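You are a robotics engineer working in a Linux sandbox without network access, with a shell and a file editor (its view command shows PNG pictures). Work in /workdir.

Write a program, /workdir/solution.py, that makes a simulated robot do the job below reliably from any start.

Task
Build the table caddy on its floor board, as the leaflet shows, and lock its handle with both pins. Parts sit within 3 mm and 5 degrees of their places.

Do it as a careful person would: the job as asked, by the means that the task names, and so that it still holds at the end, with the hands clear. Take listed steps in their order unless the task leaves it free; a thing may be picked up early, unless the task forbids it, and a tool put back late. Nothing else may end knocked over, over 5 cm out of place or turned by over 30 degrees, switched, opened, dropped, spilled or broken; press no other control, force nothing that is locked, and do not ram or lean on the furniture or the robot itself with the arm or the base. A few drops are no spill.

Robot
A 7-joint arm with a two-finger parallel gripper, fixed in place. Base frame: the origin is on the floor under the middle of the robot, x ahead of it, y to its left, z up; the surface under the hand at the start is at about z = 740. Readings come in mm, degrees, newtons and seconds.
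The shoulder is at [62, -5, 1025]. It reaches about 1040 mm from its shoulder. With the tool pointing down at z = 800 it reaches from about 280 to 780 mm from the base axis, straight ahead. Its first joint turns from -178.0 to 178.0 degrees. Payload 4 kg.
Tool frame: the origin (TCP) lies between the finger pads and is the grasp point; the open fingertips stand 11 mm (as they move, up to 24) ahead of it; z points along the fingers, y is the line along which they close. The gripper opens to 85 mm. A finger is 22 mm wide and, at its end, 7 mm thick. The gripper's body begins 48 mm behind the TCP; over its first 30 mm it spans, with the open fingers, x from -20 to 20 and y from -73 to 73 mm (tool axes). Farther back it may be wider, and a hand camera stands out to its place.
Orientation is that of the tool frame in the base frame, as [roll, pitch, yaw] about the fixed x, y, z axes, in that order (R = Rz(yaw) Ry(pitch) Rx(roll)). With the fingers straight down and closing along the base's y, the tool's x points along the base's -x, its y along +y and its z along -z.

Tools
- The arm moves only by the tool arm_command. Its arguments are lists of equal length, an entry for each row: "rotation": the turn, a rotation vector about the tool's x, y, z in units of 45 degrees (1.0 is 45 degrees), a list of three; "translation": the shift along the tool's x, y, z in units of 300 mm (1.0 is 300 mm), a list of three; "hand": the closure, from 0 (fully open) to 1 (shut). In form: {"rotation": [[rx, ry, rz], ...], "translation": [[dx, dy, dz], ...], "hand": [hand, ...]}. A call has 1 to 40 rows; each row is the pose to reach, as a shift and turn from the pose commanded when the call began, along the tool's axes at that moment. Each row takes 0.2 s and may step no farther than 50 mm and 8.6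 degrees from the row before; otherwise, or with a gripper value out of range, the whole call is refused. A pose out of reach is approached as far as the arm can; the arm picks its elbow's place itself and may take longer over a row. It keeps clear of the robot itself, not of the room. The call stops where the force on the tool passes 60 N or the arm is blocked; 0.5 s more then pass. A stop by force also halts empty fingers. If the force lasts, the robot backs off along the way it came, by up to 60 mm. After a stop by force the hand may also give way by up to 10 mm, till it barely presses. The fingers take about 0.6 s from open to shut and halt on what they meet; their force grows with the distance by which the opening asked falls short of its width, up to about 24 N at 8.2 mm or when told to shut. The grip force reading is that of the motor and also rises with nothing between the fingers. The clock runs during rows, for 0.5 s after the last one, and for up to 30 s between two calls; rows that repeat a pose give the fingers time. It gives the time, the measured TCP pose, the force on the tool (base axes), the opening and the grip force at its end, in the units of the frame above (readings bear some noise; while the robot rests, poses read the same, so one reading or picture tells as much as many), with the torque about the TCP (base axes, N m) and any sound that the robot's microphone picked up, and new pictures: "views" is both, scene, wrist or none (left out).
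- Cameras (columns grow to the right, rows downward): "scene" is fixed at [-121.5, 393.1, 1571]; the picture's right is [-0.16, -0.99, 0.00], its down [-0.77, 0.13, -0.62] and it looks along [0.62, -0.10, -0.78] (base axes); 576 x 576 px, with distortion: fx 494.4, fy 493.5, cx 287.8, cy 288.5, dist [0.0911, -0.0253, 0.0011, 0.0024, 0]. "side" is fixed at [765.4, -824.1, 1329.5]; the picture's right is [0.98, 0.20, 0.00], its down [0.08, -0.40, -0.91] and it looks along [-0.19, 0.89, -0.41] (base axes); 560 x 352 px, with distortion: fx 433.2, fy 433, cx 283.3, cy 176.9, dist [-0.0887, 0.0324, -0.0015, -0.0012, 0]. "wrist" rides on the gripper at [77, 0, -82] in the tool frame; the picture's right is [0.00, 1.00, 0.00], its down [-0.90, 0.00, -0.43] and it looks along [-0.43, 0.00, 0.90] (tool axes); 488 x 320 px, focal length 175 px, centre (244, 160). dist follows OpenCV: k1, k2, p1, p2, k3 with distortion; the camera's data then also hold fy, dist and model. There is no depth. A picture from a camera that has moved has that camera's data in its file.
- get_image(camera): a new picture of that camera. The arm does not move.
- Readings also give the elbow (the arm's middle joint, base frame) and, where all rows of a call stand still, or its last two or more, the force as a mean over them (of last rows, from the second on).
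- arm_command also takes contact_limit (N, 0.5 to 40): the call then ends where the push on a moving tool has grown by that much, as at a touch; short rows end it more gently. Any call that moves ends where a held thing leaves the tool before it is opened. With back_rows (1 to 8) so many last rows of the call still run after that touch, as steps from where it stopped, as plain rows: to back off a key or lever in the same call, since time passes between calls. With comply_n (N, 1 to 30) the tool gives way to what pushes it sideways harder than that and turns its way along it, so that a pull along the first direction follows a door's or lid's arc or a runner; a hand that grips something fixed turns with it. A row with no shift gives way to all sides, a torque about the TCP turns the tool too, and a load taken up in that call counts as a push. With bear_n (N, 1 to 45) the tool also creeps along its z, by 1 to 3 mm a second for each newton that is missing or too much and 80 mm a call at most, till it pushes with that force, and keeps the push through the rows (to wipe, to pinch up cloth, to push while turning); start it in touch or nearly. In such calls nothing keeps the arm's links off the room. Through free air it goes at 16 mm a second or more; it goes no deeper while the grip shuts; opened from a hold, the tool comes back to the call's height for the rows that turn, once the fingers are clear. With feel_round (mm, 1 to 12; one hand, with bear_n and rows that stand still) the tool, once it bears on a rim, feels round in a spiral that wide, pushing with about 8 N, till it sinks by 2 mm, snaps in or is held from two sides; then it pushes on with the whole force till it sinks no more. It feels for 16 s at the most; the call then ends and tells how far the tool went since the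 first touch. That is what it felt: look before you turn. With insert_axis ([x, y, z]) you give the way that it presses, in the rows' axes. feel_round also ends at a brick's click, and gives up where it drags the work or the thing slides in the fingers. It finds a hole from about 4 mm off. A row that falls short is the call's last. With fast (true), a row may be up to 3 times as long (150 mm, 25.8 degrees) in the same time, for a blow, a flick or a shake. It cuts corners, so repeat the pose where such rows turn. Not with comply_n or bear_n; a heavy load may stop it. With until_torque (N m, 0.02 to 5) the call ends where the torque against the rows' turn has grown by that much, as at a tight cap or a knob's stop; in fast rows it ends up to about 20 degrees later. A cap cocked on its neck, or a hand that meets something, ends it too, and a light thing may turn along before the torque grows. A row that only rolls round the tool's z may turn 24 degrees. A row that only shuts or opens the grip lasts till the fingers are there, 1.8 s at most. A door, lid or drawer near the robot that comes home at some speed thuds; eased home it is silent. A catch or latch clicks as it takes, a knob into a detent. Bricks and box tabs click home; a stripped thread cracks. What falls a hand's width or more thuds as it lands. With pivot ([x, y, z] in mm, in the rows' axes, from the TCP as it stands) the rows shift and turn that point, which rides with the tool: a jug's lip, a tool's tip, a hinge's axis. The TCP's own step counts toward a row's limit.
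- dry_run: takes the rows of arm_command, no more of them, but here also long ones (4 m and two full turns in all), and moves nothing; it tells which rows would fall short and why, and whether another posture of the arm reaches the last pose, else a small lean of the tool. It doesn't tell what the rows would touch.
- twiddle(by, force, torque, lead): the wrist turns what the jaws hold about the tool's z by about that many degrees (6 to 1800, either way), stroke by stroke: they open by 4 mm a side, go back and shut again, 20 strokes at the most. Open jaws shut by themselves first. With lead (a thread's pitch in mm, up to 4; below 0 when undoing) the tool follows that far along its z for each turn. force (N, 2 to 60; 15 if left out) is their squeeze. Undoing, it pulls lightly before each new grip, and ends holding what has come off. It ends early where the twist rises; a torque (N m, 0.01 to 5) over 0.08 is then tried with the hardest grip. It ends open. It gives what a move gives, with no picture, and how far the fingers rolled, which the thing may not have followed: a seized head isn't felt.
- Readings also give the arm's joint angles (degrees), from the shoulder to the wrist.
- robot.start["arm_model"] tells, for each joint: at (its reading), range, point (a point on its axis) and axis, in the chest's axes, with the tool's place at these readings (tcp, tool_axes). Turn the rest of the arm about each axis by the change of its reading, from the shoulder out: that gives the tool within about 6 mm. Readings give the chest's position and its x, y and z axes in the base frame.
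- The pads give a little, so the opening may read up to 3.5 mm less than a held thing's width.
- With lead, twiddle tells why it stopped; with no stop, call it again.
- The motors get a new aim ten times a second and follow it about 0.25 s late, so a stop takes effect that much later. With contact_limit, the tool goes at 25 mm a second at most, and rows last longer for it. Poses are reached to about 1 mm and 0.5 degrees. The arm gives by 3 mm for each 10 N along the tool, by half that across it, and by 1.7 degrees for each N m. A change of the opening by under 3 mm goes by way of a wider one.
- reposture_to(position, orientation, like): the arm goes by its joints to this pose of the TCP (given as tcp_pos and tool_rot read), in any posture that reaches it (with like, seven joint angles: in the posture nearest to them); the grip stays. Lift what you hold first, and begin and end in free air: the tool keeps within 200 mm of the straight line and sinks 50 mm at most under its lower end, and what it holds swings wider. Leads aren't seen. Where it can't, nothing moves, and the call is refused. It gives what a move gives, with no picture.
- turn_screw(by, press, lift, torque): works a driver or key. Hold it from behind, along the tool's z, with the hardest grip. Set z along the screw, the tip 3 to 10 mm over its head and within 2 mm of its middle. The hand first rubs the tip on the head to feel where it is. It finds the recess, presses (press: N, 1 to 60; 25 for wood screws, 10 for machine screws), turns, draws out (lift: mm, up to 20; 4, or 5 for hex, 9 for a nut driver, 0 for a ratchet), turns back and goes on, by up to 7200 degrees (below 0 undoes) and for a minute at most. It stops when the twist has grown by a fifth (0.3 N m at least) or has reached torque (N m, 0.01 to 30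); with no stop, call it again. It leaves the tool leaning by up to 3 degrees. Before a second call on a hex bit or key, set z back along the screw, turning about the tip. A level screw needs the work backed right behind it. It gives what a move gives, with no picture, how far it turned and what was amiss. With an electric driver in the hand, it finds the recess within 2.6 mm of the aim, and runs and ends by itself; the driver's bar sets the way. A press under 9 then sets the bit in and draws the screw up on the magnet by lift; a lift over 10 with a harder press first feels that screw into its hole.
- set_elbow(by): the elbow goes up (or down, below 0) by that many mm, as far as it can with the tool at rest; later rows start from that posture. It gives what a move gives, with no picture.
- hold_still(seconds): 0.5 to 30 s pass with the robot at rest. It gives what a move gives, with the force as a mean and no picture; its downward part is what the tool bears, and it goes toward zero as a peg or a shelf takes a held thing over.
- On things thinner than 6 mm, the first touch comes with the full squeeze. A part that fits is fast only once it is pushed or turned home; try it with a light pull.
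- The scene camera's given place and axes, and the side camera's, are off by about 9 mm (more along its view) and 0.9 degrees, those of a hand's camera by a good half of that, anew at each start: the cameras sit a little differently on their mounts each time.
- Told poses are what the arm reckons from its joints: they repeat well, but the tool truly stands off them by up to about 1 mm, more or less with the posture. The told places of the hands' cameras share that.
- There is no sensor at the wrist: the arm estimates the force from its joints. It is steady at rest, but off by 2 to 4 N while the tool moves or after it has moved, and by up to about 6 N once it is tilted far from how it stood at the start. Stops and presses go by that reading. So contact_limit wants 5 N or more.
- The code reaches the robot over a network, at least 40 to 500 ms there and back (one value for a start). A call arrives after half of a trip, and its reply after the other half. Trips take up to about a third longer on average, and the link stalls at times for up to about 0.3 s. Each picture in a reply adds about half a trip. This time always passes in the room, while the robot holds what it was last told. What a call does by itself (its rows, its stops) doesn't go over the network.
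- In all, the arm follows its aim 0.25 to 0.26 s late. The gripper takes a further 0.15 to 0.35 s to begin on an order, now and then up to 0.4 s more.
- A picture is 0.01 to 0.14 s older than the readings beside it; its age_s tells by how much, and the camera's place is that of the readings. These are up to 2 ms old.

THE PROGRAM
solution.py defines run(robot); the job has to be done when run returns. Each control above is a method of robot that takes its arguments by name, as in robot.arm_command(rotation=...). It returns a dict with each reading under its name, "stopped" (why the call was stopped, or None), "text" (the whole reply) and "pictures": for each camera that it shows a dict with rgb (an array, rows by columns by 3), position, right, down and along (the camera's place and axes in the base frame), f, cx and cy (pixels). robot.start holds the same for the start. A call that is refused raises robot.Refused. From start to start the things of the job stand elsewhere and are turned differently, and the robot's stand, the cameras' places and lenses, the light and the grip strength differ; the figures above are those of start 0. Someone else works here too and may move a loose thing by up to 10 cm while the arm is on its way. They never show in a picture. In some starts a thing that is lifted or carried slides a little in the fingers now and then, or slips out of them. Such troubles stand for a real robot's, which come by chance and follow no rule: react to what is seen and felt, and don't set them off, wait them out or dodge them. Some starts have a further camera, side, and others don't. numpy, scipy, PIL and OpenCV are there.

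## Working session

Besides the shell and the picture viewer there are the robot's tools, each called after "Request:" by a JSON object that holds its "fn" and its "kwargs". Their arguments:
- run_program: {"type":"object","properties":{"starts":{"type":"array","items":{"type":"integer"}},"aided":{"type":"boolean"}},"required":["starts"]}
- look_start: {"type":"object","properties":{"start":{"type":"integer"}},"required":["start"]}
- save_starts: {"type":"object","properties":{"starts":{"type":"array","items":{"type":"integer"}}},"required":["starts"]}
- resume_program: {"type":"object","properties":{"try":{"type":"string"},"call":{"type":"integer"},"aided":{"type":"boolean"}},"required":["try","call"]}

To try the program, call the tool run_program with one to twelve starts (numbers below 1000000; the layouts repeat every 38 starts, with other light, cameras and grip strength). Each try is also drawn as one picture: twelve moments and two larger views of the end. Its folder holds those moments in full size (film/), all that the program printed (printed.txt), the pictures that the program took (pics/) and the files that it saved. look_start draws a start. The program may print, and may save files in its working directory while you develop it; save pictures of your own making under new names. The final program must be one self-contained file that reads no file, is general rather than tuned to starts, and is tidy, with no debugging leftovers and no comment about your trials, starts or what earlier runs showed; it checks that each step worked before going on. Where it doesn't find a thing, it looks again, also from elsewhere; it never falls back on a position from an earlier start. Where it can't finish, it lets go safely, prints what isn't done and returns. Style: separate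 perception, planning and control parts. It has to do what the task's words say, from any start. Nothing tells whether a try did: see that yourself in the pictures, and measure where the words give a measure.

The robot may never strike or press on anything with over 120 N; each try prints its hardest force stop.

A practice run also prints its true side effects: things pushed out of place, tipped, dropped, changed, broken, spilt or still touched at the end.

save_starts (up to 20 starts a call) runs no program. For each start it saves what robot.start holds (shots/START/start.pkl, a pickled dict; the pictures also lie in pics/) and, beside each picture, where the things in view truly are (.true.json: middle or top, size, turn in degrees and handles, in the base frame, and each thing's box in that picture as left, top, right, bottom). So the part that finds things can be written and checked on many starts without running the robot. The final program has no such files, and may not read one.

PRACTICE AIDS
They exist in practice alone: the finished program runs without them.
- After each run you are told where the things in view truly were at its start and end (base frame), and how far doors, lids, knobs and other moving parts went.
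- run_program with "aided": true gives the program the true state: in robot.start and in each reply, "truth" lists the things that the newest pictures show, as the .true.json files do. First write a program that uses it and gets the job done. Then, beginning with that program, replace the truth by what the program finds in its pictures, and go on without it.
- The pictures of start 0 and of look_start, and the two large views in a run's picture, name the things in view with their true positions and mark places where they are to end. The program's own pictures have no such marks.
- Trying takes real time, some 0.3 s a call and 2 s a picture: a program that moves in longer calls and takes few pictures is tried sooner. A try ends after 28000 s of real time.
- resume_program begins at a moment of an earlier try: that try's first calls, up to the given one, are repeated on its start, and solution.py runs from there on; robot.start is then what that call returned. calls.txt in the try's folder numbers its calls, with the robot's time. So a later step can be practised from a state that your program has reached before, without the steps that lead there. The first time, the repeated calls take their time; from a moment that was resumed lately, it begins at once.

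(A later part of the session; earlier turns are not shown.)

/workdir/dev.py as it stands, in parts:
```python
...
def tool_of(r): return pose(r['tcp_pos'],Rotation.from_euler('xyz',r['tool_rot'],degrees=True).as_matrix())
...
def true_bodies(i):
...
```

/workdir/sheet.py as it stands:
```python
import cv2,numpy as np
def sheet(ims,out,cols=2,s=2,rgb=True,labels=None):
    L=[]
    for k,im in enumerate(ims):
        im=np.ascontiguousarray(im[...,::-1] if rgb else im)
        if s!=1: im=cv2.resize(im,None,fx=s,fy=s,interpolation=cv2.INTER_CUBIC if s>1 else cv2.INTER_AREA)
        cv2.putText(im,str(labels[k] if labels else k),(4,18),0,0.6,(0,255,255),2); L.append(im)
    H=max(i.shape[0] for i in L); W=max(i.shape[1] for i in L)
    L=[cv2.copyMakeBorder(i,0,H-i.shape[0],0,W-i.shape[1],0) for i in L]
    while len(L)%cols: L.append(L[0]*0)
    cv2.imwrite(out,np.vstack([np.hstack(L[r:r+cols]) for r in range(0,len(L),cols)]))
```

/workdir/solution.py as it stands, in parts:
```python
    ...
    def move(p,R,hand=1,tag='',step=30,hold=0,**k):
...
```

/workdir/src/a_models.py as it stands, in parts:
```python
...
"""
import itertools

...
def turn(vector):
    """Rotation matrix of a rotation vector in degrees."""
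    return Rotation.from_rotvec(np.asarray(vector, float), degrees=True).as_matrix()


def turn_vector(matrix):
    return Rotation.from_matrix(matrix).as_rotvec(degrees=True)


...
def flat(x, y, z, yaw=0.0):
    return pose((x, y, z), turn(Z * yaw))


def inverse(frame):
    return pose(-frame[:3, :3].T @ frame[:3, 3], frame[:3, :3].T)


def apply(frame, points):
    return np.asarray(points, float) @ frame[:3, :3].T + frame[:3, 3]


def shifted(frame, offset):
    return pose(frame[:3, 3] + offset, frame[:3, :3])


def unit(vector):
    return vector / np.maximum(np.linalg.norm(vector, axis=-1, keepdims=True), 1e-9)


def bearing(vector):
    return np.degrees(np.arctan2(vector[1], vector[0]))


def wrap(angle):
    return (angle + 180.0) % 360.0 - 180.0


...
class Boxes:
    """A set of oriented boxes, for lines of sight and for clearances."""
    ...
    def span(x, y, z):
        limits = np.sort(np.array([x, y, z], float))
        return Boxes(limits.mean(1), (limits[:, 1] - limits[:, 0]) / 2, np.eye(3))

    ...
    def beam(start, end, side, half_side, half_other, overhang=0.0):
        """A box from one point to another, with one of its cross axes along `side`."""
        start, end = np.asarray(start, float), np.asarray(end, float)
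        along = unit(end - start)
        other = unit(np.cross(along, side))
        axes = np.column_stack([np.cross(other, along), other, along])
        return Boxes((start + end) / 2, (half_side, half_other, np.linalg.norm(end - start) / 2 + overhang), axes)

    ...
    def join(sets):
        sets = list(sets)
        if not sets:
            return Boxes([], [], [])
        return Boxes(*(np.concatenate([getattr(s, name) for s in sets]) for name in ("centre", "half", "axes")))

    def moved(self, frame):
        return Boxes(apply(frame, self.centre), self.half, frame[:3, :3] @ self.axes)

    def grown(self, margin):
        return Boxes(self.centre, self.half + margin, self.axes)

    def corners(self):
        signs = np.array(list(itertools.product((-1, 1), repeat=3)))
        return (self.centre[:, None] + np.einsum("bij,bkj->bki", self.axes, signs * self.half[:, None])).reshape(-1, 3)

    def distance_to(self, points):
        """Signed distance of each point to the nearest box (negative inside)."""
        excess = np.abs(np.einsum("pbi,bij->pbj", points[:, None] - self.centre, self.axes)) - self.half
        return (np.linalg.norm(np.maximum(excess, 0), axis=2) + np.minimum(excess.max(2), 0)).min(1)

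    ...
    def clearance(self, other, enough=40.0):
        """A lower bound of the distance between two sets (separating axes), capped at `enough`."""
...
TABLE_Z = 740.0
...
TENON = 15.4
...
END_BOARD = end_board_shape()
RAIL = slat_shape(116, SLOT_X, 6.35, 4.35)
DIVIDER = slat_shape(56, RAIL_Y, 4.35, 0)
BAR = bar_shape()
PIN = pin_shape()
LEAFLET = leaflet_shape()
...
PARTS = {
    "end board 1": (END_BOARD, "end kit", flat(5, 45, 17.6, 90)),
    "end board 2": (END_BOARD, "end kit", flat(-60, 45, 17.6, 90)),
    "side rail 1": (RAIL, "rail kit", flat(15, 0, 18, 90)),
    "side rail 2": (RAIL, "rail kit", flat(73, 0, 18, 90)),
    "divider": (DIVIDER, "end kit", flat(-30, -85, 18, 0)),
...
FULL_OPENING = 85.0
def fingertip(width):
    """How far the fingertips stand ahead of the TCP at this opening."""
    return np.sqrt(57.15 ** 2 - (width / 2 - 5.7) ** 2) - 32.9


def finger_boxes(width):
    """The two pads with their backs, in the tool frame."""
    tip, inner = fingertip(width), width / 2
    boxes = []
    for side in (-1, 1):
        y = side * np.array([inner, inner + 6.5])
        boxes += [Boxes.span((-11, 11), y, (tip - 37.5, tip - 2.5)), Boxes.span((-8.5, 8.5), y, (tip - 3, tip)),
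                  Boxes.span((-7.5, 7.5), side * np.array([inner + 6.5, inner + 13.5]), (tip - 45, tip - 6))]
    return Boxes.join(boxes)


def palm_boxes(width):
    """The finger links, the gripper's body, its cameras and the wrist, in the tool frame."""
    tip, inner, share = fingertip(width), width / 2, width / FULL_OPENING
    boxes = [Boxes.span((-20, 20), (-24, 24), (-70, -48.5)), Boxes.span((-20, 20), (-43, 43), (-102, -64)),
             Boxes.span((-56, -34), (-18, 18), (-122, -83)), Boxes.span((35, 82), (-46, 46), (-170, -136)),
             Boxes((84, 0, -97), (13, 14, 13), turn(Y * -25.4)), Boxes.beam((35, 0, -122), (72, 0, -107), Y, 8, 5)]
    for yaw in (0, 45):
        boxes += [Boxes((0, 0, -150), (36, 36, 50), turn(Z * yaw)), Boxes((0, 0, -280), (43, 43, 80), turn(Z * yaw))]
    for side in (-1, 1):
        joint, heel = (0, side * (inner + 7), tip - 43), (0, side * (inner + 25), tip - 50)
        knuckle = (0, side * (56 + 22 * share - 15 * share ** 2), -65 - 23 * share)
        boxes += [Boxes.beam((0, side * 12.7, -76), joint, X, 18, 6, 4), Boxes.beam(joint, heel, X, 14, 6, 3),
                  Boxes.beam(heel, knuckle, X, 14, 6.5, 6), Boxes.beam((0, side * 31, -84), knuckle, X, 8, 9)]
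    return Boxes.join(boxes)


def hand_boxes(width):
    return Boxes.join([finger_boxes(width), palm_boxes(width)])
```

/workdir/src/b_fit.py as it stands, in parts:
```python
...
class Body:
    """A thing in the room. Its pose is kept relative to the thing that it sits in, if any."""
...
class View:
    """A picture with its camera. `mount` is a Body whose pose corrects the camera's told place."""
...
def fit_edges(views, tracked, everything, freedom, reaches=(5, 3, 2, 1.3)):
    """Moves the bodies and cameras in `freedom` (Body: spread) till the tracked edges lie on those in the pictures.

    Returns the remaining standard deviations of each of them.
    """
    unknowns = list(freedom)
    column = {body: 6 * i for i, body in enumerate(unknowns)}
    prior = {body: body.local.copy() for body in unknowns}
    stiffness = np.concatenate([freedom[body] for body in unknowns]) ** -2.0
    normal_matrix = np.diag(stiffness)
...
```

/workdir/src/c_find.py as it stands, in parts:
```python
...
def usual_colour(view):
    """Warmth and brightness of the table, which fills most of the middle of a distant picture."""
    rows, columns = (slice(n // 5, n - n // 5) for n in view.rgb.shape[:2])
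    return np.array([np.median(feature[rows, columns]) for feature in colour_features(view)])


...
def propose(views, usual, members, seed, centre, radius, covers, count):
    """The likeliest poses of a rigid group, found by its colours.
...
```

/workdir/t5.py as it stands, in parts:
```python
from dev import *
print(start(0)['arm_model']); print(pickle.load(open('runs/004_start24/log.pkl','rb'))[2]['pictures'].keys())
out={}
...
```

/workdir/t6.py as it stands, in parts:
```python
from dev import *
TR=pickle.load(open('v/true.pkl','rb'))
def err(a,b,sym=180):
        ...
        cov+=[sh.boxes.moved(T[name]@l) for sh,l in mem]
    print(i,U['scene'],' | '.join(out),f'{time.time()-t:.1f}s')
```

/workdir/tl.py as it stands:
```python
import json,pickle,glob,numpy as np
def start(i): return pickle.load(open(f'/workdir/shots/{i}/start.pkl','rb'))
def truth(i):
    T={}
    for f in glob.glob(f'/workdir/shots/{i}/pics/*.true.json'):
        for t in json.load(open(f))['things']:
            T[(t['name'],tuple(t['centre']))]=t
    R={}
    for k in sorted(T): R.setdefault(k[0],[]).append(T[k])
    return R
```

```bash
cd /workdir && cat > src/e_plan.py <<'E'
# ======================================================================================
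# Planning
# ======================================================================================

POINTING_DOWN = turn(X * 180)
STANDOFF = 50.0        # from where the hand takes a last look before it grips
FINGER_ROOM = 11.0     # on each side of a part before the fingers close


class Reach:
    """What the arm can reach with its elbow up."""

    def __init__(self, start):
        model = start["arm_model"]
        points = np.array(model["point"]) + start["chest position"]
        self.shoulder = np.append(points[0, :2], points[1, 2])
        self.upper_arm = np.linalg.norm(points[3] - points[1])
        self.forearm = np.linalg.norm(points[5] - points[3])
        self.hand = np.linalg.norm(np.add(model["tcp"], start["chest position"]) - points[5])

    def joints(self, tools):
        """Places of the wrist and the elbow for an array of tool poses."""
        wrist = tools[:, :3, 3] - self.hand * tools[:, :3, 2]
        length = np.linalg.norm(wrist - self.shoulder, axis=1, keepdims=True)
        outward = (wrist - self.shoulder) / length
        along = (self.upper_arm ** 2 - self.forearm ** 2 + length ** 2) / (2 * length)
        rise = np.sqrt(np.maximum(self.upper_arm ** 2 - along ** 2, 0))
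        return wrist, self.shoulder + along * outward + rise * unit(Z - outward * outward[:, 2:])

    def judge(self, tools):
        """For each tool pose, the room left to the arm's limits (mm; a degree counts 3) and the last joint's angle."""
        wrist, elbow = self.joints(tools)
        fingers, forearm, offset = tools[:, :3, 2], unit(wrist - elbow), wrist - self.shoulder
        hinge = unit(np.cross(forearm, fingers))
        bend = np.degrees(np.arccos(np.clip(np.sum(forearm * fingers, axis=1), -1, 1)))
        twist = np.degrees(np.arccos(np.clip(np.sum(hinge * unit(np.cross(Z, offset)), axis=1), -1, 1)))
        roll = np.degrees(np.arctan2(np.sum(tools[:, :3, 0] * hinge, axis=1),
                                     np.sum(tools[:, :3, 0] * np.cross(fingers, hinge), axis=1)))
        length = np.linalg.norm(offset, axis=1)
        room = np.min([self.upper_arm + self.forearm - 15 - length, length - 300, 3 * (112 - bend), 3 * (bend - 18),
                       3 * (135 - twist), np.linalg.norm(offset[:, :2], axis=1) - 230, 3 * (166 - np.abs(roll))], axis=0)
        return room, roll

    def forearm_boxes(self, tools):
        return Boxes.join(Boxes.beam(wrist, elbow, Z, 55, 65, 45) for wrist, elbow in zip(*self.joints(tools)))

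    def azimuth(self, point):
        return bearing(point[:2] - self.shoulder[:2])

    def polar(self, radius, azimuth, z):
        return np.append(self.shoulder[:2], z) + turn(Z * azimuth) @ X * radius


class Grasp:
    """A pose of the tool in a part's frame, with the part's width there and how poor a hold it is."""

    def __init__(self, tool, width, cost=0.0):
        self.tool, self.width, self.cost = tool, width, cost
        self.opening = min(width + 2 * FINGER_ROOM, FULL_OPENING)


# Where a shape can be held: closing axis, width, points between the pads, how far the fingertips pass them, cost.
GRIP_SITES = {
    END_BOARD: [(Y, 12, [(0, 0, 132), (0, 0, 112)], 16, 0.0), (X, 40, [(0, 0, 136)], 13, 0.4)],
    RAIL: [(Y, 8, [(x, 0, 5) for x in (-38, -20, 20, 38)], 13, 0.0),
           (Z, 36, [(x, 0, 0) for x in (-60, -22, 22, 60)], 10, 0.4)],
    DIVIDER: [(Y, 8, [(x, 0, 5) for x in (-22, 0, 22)], 14, 0.0), (Z, 36, [(x, 0, 0) for x in (-20, 0, 20)], 10, 0.4)],
    BAR: [(axis, 16, [(x, 0, 0) for x in (-75, -56, -38, -22, 22, 38, 56, 75)], 10, 0.0) for axis in (Y, Z)],
    PIN: [(X, 15.8, [(0, 0, 19)], 13, 0.0), (Y, 7.8, [(0, 0, 23)], 3, 0.6), (Y, 7.8, [(0, 0, 19)], 13, 0.3)],
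}


@functools.cache
def grasps_of(shape):
    """All the ways to hold a shape, among them those that keep the fingers off whatever it lies on."""
    volume = shape.boxes.half.prod(1)
    balance = volume @ shape.boxes.centre / volume.sum()
    weight = 8 * volume.sum() * 6e-6
    grasps = []
    for axis, width, points, depth, site_cost in GRIP_SITES[shape]:
        tip, fingers, palm = fingertip(width), finger_boxes(width + 1), palm_boxes(width)
        pad = np.stack(np.meshgrid(np.arange(-10, 11, 2), [0], tip - np.arange(1, 37, 2)), axis=-1).reshape(-1, 3)
        for point, angle in itertools.product(points, range(0, 360, 15)):
            approach = turn(axis * angle) @ np.roll(axis, 1)
            deep = pose(point + approach * (depth - tip), np.column_stack([np.cross(axis, approach), axis, approach]))
            tools = [deep]
            for ground in np.array([1, -1, 1, -1])[:, None] * np.repeat([np.roll(axis, 1), np.roll(axis, 2)], 2, axis=0):
                excess = (apply(deep, fingers.corners()) @ ground).max() - (shape.corners @ ground).max() + 1.2
                if excess > 0 and ground @ approach > -0.01:
                    tools.append(shifted(deep, -excess * ground))
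            for tool in tools:
                touching = np.all([shape.boxes.distance_to(apply(tool, pad + side * (width / 2 - 0.4) * Y)) < 0.01
                                   for side in (-1, 1)], axis=0)
                if touching.sum() < 14 or fingers.moved(tool).clearance(shape.boxes) < 0.2:
                    continue
                contact = apply(tool, pad[touching])
                radius = np.linalg.norm(contact - contact.mean(0), axis=1).mean()
                cost = site_cost + 12 / touching.sum() + weight * np.linalg.norm(contact.mean(0) - balance) / radius / 25
                for hand in (tool, tool @ flat(0, 0, 0, 180)):
                    if palm.moved(hand).clearance(shape.boxes) > 6:
                        grasps.append(Grasp(hand, width, cost))
    return grasps


class Station:
    """A place where a part can rest, and the straight way by which it gets there or leaves."""

    def __init__(self, local, parent=None, way_in=-Z, depth=0.0, run=None, cost=0.0):
        self.local, self.parent, self.cost = local, parent, cost
        self.local_way, self.depth = way_in, depth          # depth: how much of the way is inside a socket
        self.run = depth + 22 if run is None else run

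    @property
    def pose(self):
        return self.parent.pose @ self.local if self.parent else self.local

    @property
    def way_in(self):
        return self.parent.pose[:3, :3] @ self.local_way if self.parent else self.local_way

    def short_of(self, distance):
        return shifted(self.pose, -distance * self.way_in)

    def twins(self, shape):
        return [Station(self.local @ twin, self.parent, self.local_way, self.depth, self.run, self.cost)
                for twin in shape.twins]


def tool_coordinates(tool):
    """Position, swing away from pointing down, and turn about the vertical: six numbers that blend well."""
    axis = np.cross(-Z, tool[:3, 2])
    swing = unit(axis) * np.degrees(np.arctan2(np.linalg.norm(axis), -tool[2, 2]))
    return np.array([*tool[:3, 3], *swing[:2], bearing(turn(-swing) @ tool[:3, 0])])


def tool_pose(coordinates):
    x, y, z, swing_x, swing_y, yaw = coordinates
    return pose((x, y, z), turn((swing_x, swing_y, 0)) @ turn(Z * yaw) @ POINTING_DOWN)


def smooth_path(waypoints, step, turn_step=7.5):
    """Tool poses, one for each row, through waypoints in tool coordinates, eased at the ends and corners."""
    waypoints = np.array(waypoints)
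    legs = np.diff(waypoints, axis=0)
    rows = np.maximum(np.linalg.norm(legs[:, :3], axis=1) / step,
                      (np.linalg.norm(legs[:, 3:5], axis=1) + np.abs(legs[:, 5])) / turn_step)
    stamps = np.append(0, np.cumsum(rows + 1e-6))
    times = np.linspace(0, stamps[-1], int(np.ceil(stamps[-1])) + 1)
    samples = np.column_stack([np.interp(times, stamps, column) for column in waypoints.T])
    padded = np.vstack([samples[:1], samples, samples[-1:], samples[-1:]])
    return np.array([tool_pose(c) for c in (padded[:-2] + padded[1:-1] + padded[2:]) / 3])


class Planner:
    """Chooses grasps, resting places and paths that the arm reaches and that touch nothing."""

    def __init__(self, scene, reach):
        self.scene, self.reach = scene, reach

    def obstacles(self, without=None):
        table = Boxes.span((-2000, 2000), (-2000, 2000), (TABLE_Z - 50, TABLE_Z))
        return Boxes.join([table] + [body.boxes().grown(10 if body.shape is LEAFLET else 0)
                                     for body in self.scene.things() if body is not without])

    def costs(self, part, station, grasps):
        """What it costs to take or leave a part at a station with each grasp; infinite where it can't be done."""
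        obstacles = self.obstacles(part)
        tools = station.pose @ np.array([grasp.tool for grasp in grasps])
        away, back = tools.copy(), tools.copy()
        away[:, :3, 3] -= station.run * station.way_in
        back[:, :3, 3] -= STANDOFF * tools[:, :3, 2]
        rooms, rolls = zip(*(self.reach.judge(t) for t in (tools, away, back)))
        room = np.where(np.ptp(rolls, axis=0) < 90, np.min(rooms, axis=0), -1)
        tilt = np.degrees(np.arccos(np.clip(-tools[:, 2, 2], -1, 1)))
        costs = np.full(len(grasps), np.inf)
        for i in np.nonzero((room > 0) & (tilt < 93))[0]:
            grasp = grasps[i]
            carried = [shifted(tools[i], -d * station.way_in) for d in np.linspace(0, station.run, 2 + int(station.run / 20))]
            empty = [tools[i] @ pose(-d * Z) for d in (0, 15, 32, STANDOFF)]
            clear = np.inf
            for boxes, needed in ((finger_boxes, 0.7), (palm_boxes, 5.0)):
                if clear > 0:
                    swept = Boxes.join([boxes(grasp.width).moved(t) for t in carried]
                                       + [boxes(grasp.opening).moved(t) for t in empty])
                    clear = min(clear, (swept.clearance(obstacles, 5 * needed) - needed) / needed)
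            if clear > 0 and self.reach.forearm_boxes(np.array([tools[i], away[i]])).clearance(obstacles) > 15:
                costs[i] = (station.cost + tilt[i] / 60 + 1.5 * max(0, 1 - room[i] / 45) ** 2
                            + 0.3 * max(0, 1 - clear / 2))
        return costs

    def route(self, start, goal, width, part=None, roll=None):
        """The lowest free path between two tool poses, with `part` in the hand if given; None if there is none."""
        obstacles = self.obstacles(part)
        moving = hand_boxes(width)
        if part:
            moving = Boxes.join([moving, part.shape.boxes.moved(self.scene.in_hand(part))])
        first, last = tool_coordinates(start), tool_coordinates(goal)
        at_ends = [moving.moved(tool).clearance(obstacles) - 1 for tool in (start, goal)]
        options = itertools.product((0, 25, 50, 80, 110, 140, 180, 220, 270, 320), (0, 50, 120), (0, -360, 360))
        for lift, inward, extra in sorted(options, key=lambda option: option[0] + 1.2 * option[1]):
            last[5] = first[5] + wrap(last[5] - first[5]) + extra
            height = max(min(first[2], last[2]) + lift, first[2], last[2]) if lift else None
            waypoints = [first, last]
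            if lift:
                waypoints[1:1] = [np.r_[end[:2] - inward * unit(end[:2] - self.reach.shoulder[:2]), height, end[3:]]
                                  for end in (first, last)]
            elif inward:
                continue
            path = smooth_path(waypoints, 28 if part else 40)
            if self.passable(path, start, roll, moving, obstacles, at_ends):
                return path
        return None

    def passable(self, path, start, roll, moving, obstacles, at_ends):
        rooms, rolls = self.reach.judge(np.concatenate([start[None], path]))
        rolls = np.unwrap(rolls, period=360)
        if roll is not None:
            rolls += 360 * round((roll - rolls[0]) / 360)
        allowed = np.abs(rolls) <= max(168, abs(rolls[0]) + 1)
        if not allowed.all() or abs(rolls[-1]) > 180 or rooms.min() < min(-6, rooms[0] - 3, rooms[-1] - 3):
            return False
        for tool in path[np.argsort(np.abs(np.arange(len(path)) - len(path) / 2))]:
            needed = min(20, *(clear + 0.12 * np.linalg.norm(tool[:3, 3] - end[:3, 3])
                               for clear, end in zip(at_ends, (start, path[-1]))))
            if moving.moved(tool).clearance(obstacles, 20) < needed:
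                return False
        return self.reach.forearm_boxes(path[::2]).clearance(obstacles) > 10


E
sed -i 's/^import itertools$/import functools\nimport itertools/; s/^def finger_boxes/@functools.lru_cache(64)\ndef finger_boxes/; s/^def palm_boxes/@functools.lru_cache(64)\ndef palm_boxes/' src/a_models.py
cat > t7.py <<'E'
from dev import *
TR=pickle.load(open('v/true.pkl','rb'))
t=time.time()
for sh in GRIP_SITES: g=grasps_of(sh); print(len(g),np.percentile([x.cost for x in g],[0,25,50,100]),time.time()-t)
class S:
    def __init__(s,B): s.B=B
    def things(s): return list(s.B.values())
def desc(g): return f'{g.width:.0f}@{np.round(apply(g.tool,Z*fingertip(g.width))).astype(int)}'
for i in range(38):
    B=true_bodies(i); s=start(i); t=time.time()
    v=View('scene',s['pictures']['scene'],Body('m',None),hand_boxes(85).grown(2).moved(tool_of(s))); U={'scene':usual_colour(v)}
    c=[F for sc,F in propose([v],U,[(LEAFLET,np.eye(4))],flat(0,0,740),(570,530),160,Boxes.join([]),10) if abs(wrap(bearing(F[:3,0])+45))<30]
    if c and abs(wrap(bearing(c[0][:3,0])+45))<4: B['leaflet']=Body('leaflet',LEAFLET,c[0])
    else: B['leaflet']=Body('leaflet',LEAFLET,flat(*(B['floor'].pose[:2,3]+110),740,-45))
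    P=Planner(S(B),Reach(s)); F=B['floor']; out=[]
    def go(name,st,src=None,do=True):
        part=B[name]; G=grasps_of(part.shape); base=np.array([g.cost for g in G])+P.costs(part,src or Station(part.pose,depth=15),G)
        idx=np.nonzero(np.isfinite(base))[0]; best=(np.inf,None,None)
        for x in st:
          for tw in x.twins(part.shape):
            if len(idx):
                c=base[idx]+P.costs(part,tw,[G[k] for k in idx]); k=c.argmin()
                if c[k]<best[0]: best=(c[k],G[idx[k]],tw)
        tw=best[2] or st[0]
        out.append(f'{best[0]:.1f}'+(f'/{best[1].width:.0f}/{np.degrees(np.arccos(min(1,-(tw.pose@best[1].tool)[2,2]))):.0f}' if best[1] else f'(n{len(idx)})'))
        part.put(tw.pose,F); return tw
    far=np.sign((F.pose[:2,3]-(60,0))@F.pose[:2,0]); fy=np.sign((F.pose[:2,3]-(60,0))@F.pose[:2,1])
    go('end board 1',[Station(flat(far*95,0,0,90),F,depth=TENON)]); go('end board 2',[Station(flat(-far*95,0,0,90),F,depth=TENON)])
    go('side rail 1',[Station(flat(0,fy*42,42),F,depth=36)]); go('side rail 2',[Station(flat(0,-fy*42,42),F,depth=36)])
    go('divider',[Station(flat(0,0,42,90),F,depth=36)])
    if 'bar' in B:
        tw=go('bar',[Station(flat(-sg*95,0,145),F,sg*X,depth=131) for sg in (1,-1)])
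        go('bar',[Station(flat(0,0,145),F,tw.local_way,depth=36,run=95)],Station(tw.pose,run=0))
    go('pin 1',[Station(flat(far*106,0,153,90),F,depth=24)]); go('pin 2',[Station(flat(-far*106,0,153,90),F,depth=24)])
    print(i,' '.join(o.ljust(10) for o in out),f'{time.time()-t:.1f}s',flush=True)
E
timeout 570 python t7.py
```

```text
46 [1.03 1.08 1.19 1.46] 0.15100526809692383
216 [0.12 0.72 0.82 1.28] 0.4461994171142578
162 [0.08 0.66 0.76 1.07] 0.6608219146728516
640 [0.19 0.24 0.29 0.43] 1.2261147499084473
258 [0.23 0.42 0.48 0.91] 1.3689684867858887
0 3.0/40/45  2.9/40/45  0.3/8/0    0.3/8/0    inf(n0)    0.5/16/0   0.3/16/0   1.3/16/0   0.3/16/0   1.8s
1 3.0/40/60  3.1/40/60  0.4/8/0    0.3/8/0    inf(n0)    0.3/16/0   0.8/16/15  inf(n50)   0.9/16/0   1.9s
2 inf(n14)   inf(n12)   0.3/8/0    0.3/8/0    inf(n0)    0.5/16/0   0.3/16/0   1.3/16/0   0.3/16/0   2.2s
3 2.9/40/45  2.9/40/45  0.3/8/0    0.3/8/0    inf(n0)    0.6/16/0   0.3/16/0   0.3/16/0   0.3/16/0   2.0s
4 inf(n12)   inf(n10)   0.3/8/0    0.3/8/0    inf(n0)    0.7/16/0   0.3/16/0   inf(n87)   0.3/16/0   1.9s
5 2.9/40/45  2.9/40/45  0.3/8/0    0.3/8/0    inf(n0)    0.3/16/0   0.3/16/0   0.3/16/0   0.3/16/0   2.2s
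6 inf(n0)    inf(n0)    0.3/8/0    0.5/8/0    inf(n0)    0.5/16/0   0.3/16/0   0.5/16/0   1.4/16/0   1.6s
7 3.2/40/45  inf(n10)   0.3/8/0    0.3/8/0    inf(n0)    0.6/16/0   0.3/16/0   0.3/16/0   0.3/16/0   1.9s
8 3.4/40/45  4.1/40/45  0.3/8/0    0.3/8/0    inf(n0)    1.1/16/15  0.3/16/0   0.3/16/0   0.3/16/0   1.9s
9 2.9/40/45  2.9/40/45  0.3/8/0    0.3/8/0    inf(n0)    0.5/16/0   0.3/16/0   0.3/16/0   0.3/16/0   1.9s
10 3.0/40/45  inf(n10)   0.3/8/0    0.3/8/0    inf(n0)    0.5/16/0   0.3/16/0   0.3/16/0   0.3/16/0   2.0s
11 3.0/40/45  3.8/40/45  0.3/8/0    0.3/8/0    inf(n0)    0.5/16/0   0.3/16/0   0.3/16/0   0.3/16/0   2.1s
12 2.9/40/45  2.9/40/45  0.3/8/0    0.3/8/0    inf(n0)    0.3/16/0   0.3/16/0   0.3/16/0   0.3/16/0   1.9s
13 3.1/40/45  3.3/40/45  0.3/8/0    0.3/8/0    inf(n0)    0.6/16/0   0.3/16/0   0.3/16/0   0.3/16/0   1.9s
14 3.0/40/45  3.1/40/45  0.3/8/0    0.3/8/0    inf(n0)    0.5/16/0   0.3/16/0   0.3/16/0   0.3/16/0   2.1s
15 inf(n14)   inf(n12)   0.3/8/0    0.3/8/0    inf(n0)    0.5/16/0   0.8/16/15  inf(n78)   0.3/16/0   1.4s
16 inf(n14)   inf(n6)    0.3/8/0    0.3/8/0    inf(n0)    0.5/16/0   0.4/16/0   inf(n60)   1.1/16/15  1.5s
17 3.3/40/60  3.1/40/45  0.3/8/0    0.3/8/0    inf(n0)    0.6/16/0   0.3/16/0   inf(n74)   0.3/16/0   1.9s
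18 2.9/40/45  2.9/40/45  0.3/8/0    0.3/8/0    inf(n0)    0.5/16/0   0.3/16/0   0.3/16/0   0.3/16/0   1.8s
19 inf(n0)    inf(n0)    inf(n0)    0.6/8/0    inf(n0)    0.5/16/0   0.3/16/0   0.3/16/0   2.4/16/15  1.3s
20 inf(n14)   inf(n6)    0.3/8/0    0.3/8/0    inf(n0)    0.5/16/0   0.3/16/0   inf(n48)   0.3/16/0   1.5s
21 2.9/40/45  2.9/40/45  0.3/8/0    0.3/8/0    inf(n0)    0.5/16/0   0.3/16/0   0.3/16/0   0.3/16/0   2.1s
22 2.9/40/45  2.9/40/45  0.3/8/0    0.3/8/0    inf(n0)    0.5/16/0   0.3/16/0   0.3/16/0   0.3/16/0   1.8s
23 3.4/40/45  inf(n6)    0.3/8/0    0.3/8/0    inf(n0)    0.3/16/0   0.3/16/0   0.3/16/0   0.3/16/0   1.9s
24 inf(n14)   inf(n12)   0.3/8/0    0.3/8/0    inf(n0)    0.3/16/0   0.3/16/0   inf(n72)   0.3/16/0   1.6s
25 inf(n14)   inf(n12)   0.3/8/0    0.3/8/0    inf(n0)    1.0/16/15  0.3/16/0   0.3/16/0   0.3/16/0   2.1s
26 2.9/40/45  2.9/40/45  0.3/8/0    0.3/8/0    inf(n0)    1.2/16/15  0.3/16/0   0.3/16/0   0.3/16/0   1.6s
27 inf(n14)   inf(n6)    0.3/8/0    0.3/8/0    inf(n0)    0.7/16/0   0.3/16/0   1.5/16/0   0.3/16/0   1.5s
28 3.0/40/45  2.9/40/45  0.3/8/0    0.3/8/0    inf(n0)    0.5/16/0   0.3/16/0   0.3/16/0   0.3/16/0   1.6s
29 inf(n0)    inf(n0)    0.3/8/0    0.4/8/0    inf(n0)    0.5/16/0   0.3/16/0   inf(n41)   0.4/16/0   1.3s
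30 3.1/40/45  2.9/40/45  0.3/8/0    0.4/8/0    inf(n0)    0.3/16/0   0.3/16/0   0.3/16/0   0.3/16/0   2.2s
31 3.1/40/60  2.9/40/45  0.3/8/0    0.3/8/0    inf(n0)    0.5/16/0   0.5/16/0   inf(n63)   0.3/16/0   1.6s
32 inf(n14)   inf(n10)   0.3/8/0    0.7/8/0    inf(n0)    0.5/16/0   0.3/16/0   inf(n74)   0.3/16/0   1.5s
33 2.9/40/45  3.3/40/45  inf(n8)    0.8/8/15   inf(n0)    1.1/16/0   1.7/16/30  inf(n64)   1.4/16/0   1.4s
34 inf(n14)   inf(n6)    0.3/8/0    0.3/8/0    inf(n0)    0.7/16/0   0.3/16/0   inf(n43)   0.3/16/0   1.3s
35 4.3/40/45  inf(n12)   0.3/8/0    0.3/8/0    inf(n0)    0.8/16/0   0.3/16/0   0.3/16/0   0.3/16/0   2.0s
36 2.9/40/45  2.9/40/45  0.3/8/0    0.3/8/0    inf(n0)    0.5/16/0   0.3/16/0   0.3/16/0   0.3/16/0   1.9s
37 inf(n14)   inf(n12)   0.3/8/0    0.3/8/0    inf(n0)    0.5/16/0   0.3/16/0   inf(n74)   0.4/16/0   1.5s
```

```bash
cd /workdir && python - <<'E'
s=open('src/e_plan.py').read()
s=s.replace('''                    if palm.moved(hand).clearance(shape.boxes) > 6:''','''                    if Boxes.join([palm, PALM_ROOM]).moved(hand).clearance(shape.boxes) > 0.5:''')
s=s.replace('''

class Reach:''','''PALM_ROOM = Boxes.span((-28, 28), (-24, 24), (-70, -40))


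class Reach:''',1)
s=s.replace("(Y, 8, [(x, 0, 5) for x in (-22, 0, 22)], 14, 0.0)","(Y, 8, [(x, 0, 7) for x in (-22, 0, 22)], 10, 0.0)")
s=s.replace("[(0, 0, 132), (0, 0, 112)], 16, 0.0)","[(0, 0, 134), (0, 0, 112)], 16, 0.0)")
open('src/e_plan.py','w').write(s)
E
cat > src/f_control.py <<'E'
# ======================================================================================
# Control
# ======================================================================================

class Trouble(Exception):
    """A step did not go as it should."""


class Arm:
    """The robot's arm and hand. Every move is given from the measured pose, so that errors don't add up."""

    def __init__(self, robot):
        self.robot, self.closure = robot, 0.0
        self.note(robot.start)

    def note(self, reply):
        self.pose = pose(reply["tcp_pos"], Rotation.from_euler("xyz", reply["tool_rot"], degrees=True).as_matrix())
        self.width = float(np.clip(reply["width"], 0, FULL_OPENING))
        self.force = np.array(reply["force"], float)
        self.joints, self.elbow = reply["joint angles"], np.array(reply["elbow"], float)
        self.stopped = reply.get("stopped")

    def follow(self, path, **options):
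        """Goes through these tool poses, a row each. Returns False if the arm was stopped on the way."""
        path, origin = list(path), self.pose
        while path:
            rows = [inverse(origin) @ tool for tool in path[:40]]
            turns = [turn_vector(row[:3, :3]) for row in rows]
            count = next((i for i, vector in enumerate(turns) if np.linalg.norm(vector) > 165), len(rows))
            self.note(self.robot.arm_command(
                rotation=[(vector / 45).tolist() for vector in turns[:count]],
                translation=[(row[:3, 3] / 300).tolist() for row in rows[:count]],
                hand=[self.closure] * count, views="none", **options))
            if self.stopped:
                return False
            origin, path = path[count - 1], path[count:]
        return True

    def glide(self, goal, step=15.0, **options):
        """A straight move."""
        first, last = tool_coordinates(self.pose), tool_coordinates(goal)
        last[5] = first[5] + wrap(last[5] - first[5])
        return self.follow(smooth_path([first, last], step, 4.0), **options)

    def settle(self, goal, tries=2):
        """Takes up what friction in the joints has left of a move."""
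        for _ in range(tries):
            distance, angle = gap(self.pose, goal)
            if distance > 0.35 or angle > 0.15:
                self.glide(goal)

    def set_opening(self, width):
        self.closure = float(np.interp(width, (0, 8.3, 17.3, 25.3, 41.9, 67.8, FULL_OPENING), (1, 0.9, 0.8, 0.7, 0.5, 0.2, 0)))
        self.follow([self.pose] * 3)

    def rest(self):
        self.note(self.robot.hold_still(seconds=0.5))

    def picture(self, camera):
        return self.robot.get_image(camera=camera)["pictures"][camera]


E
cat > build.py <<'E'
import glob,sys
s=''.join(open(f).read() for f in sorted(glob.glob('/workdir/src/[a-z]_*.py'))).rstrip()+'\n'
for extra in sys.argv[1:]: s+='\n\n'+open(extra).read()
open('/workdir/solution.py','w').write(s); compile(s,'solution.py','exec'); print(len(s.splitlines()),'lines')
E
cat > x_survey.py <<'E'
import pickle
def run(robot):
    arm=Arm(robot); reach=Reach(robot.start); log=[]
    st=robot.start; v=View('scene',st['pictures']['scene'],Body('m',None),hand_boxes(85).moved(arm.pose))
    F=propose([v],{'scene':usual_colour(v)},[(FLOOR,np.eye(4))],flat(0,0,756),(400,350),400,Boxes.join([]),1)[0][1]
    az=reach.azimuth(F[:3,3]); r=np.linalg.norm(F[:2,3]-reach.shoulder[:2])
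    print(F[:3,3],arm.joints,reach.judge(arm.pose[None]))
    if abs(arm.joints[2])>60 or abs(arm.joints[4])>60:
        arm.note(robot.reposture_to(position=[*arm.pose[:2,3],1080],orientation=[180,0,az+90],like=[reach.azimuth(arm.pose[:3,3]),20,0,80,0,80,90])); print(arm.joints)
    sg=np.sign(arm.joints[6])
    def go(rad,a,z,roll,cams):
        goal=pose(reach.polar(rad,a,z),turn(Z*(a+roll))@POINTING_DOWN)
        first,last=tool_coordinates(arm.pose),tool_coordinates(goal)
        now=reach.judge(arm.pose[None])[1][0]; now+=360*round((arm.joints[6]-now)/360)
        last[5]=first[5]+(roll-now)+wrap(a-reach.azimuth(arm.pose[:3,3]))
        arm.follow(smooth_path([first,np.r_[first[:2],max(first[2],z),first[3:]],last],40)); arm.rest()
        print(np.round(gap(arm.pose,goal),1),arm.joints,np.round(reach.judge(arm.pose[None]),0).ravel(),np.round(arm.elbow-reach.joints(arm.pose[None])[1][0]),arm.stopped)
        log.append(dict(pose=arm.pose,elbow=arm.elbow,pictures={c:arm.picture(c) for c in cams}))
    go(min(r-60,480),az,1060,sg*150,['wrist','scene'])
    go(min(r,520),az-sg*8,1060,sg*70,['wrist'])
    go(min(r,520),az+sg*8,1060,-sg*70,['wrist','scene'])
    pickle.dump((st,log),open('log.pkl','wb'))
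E
python build.py x_survey.py
```

```text
999 lines
```

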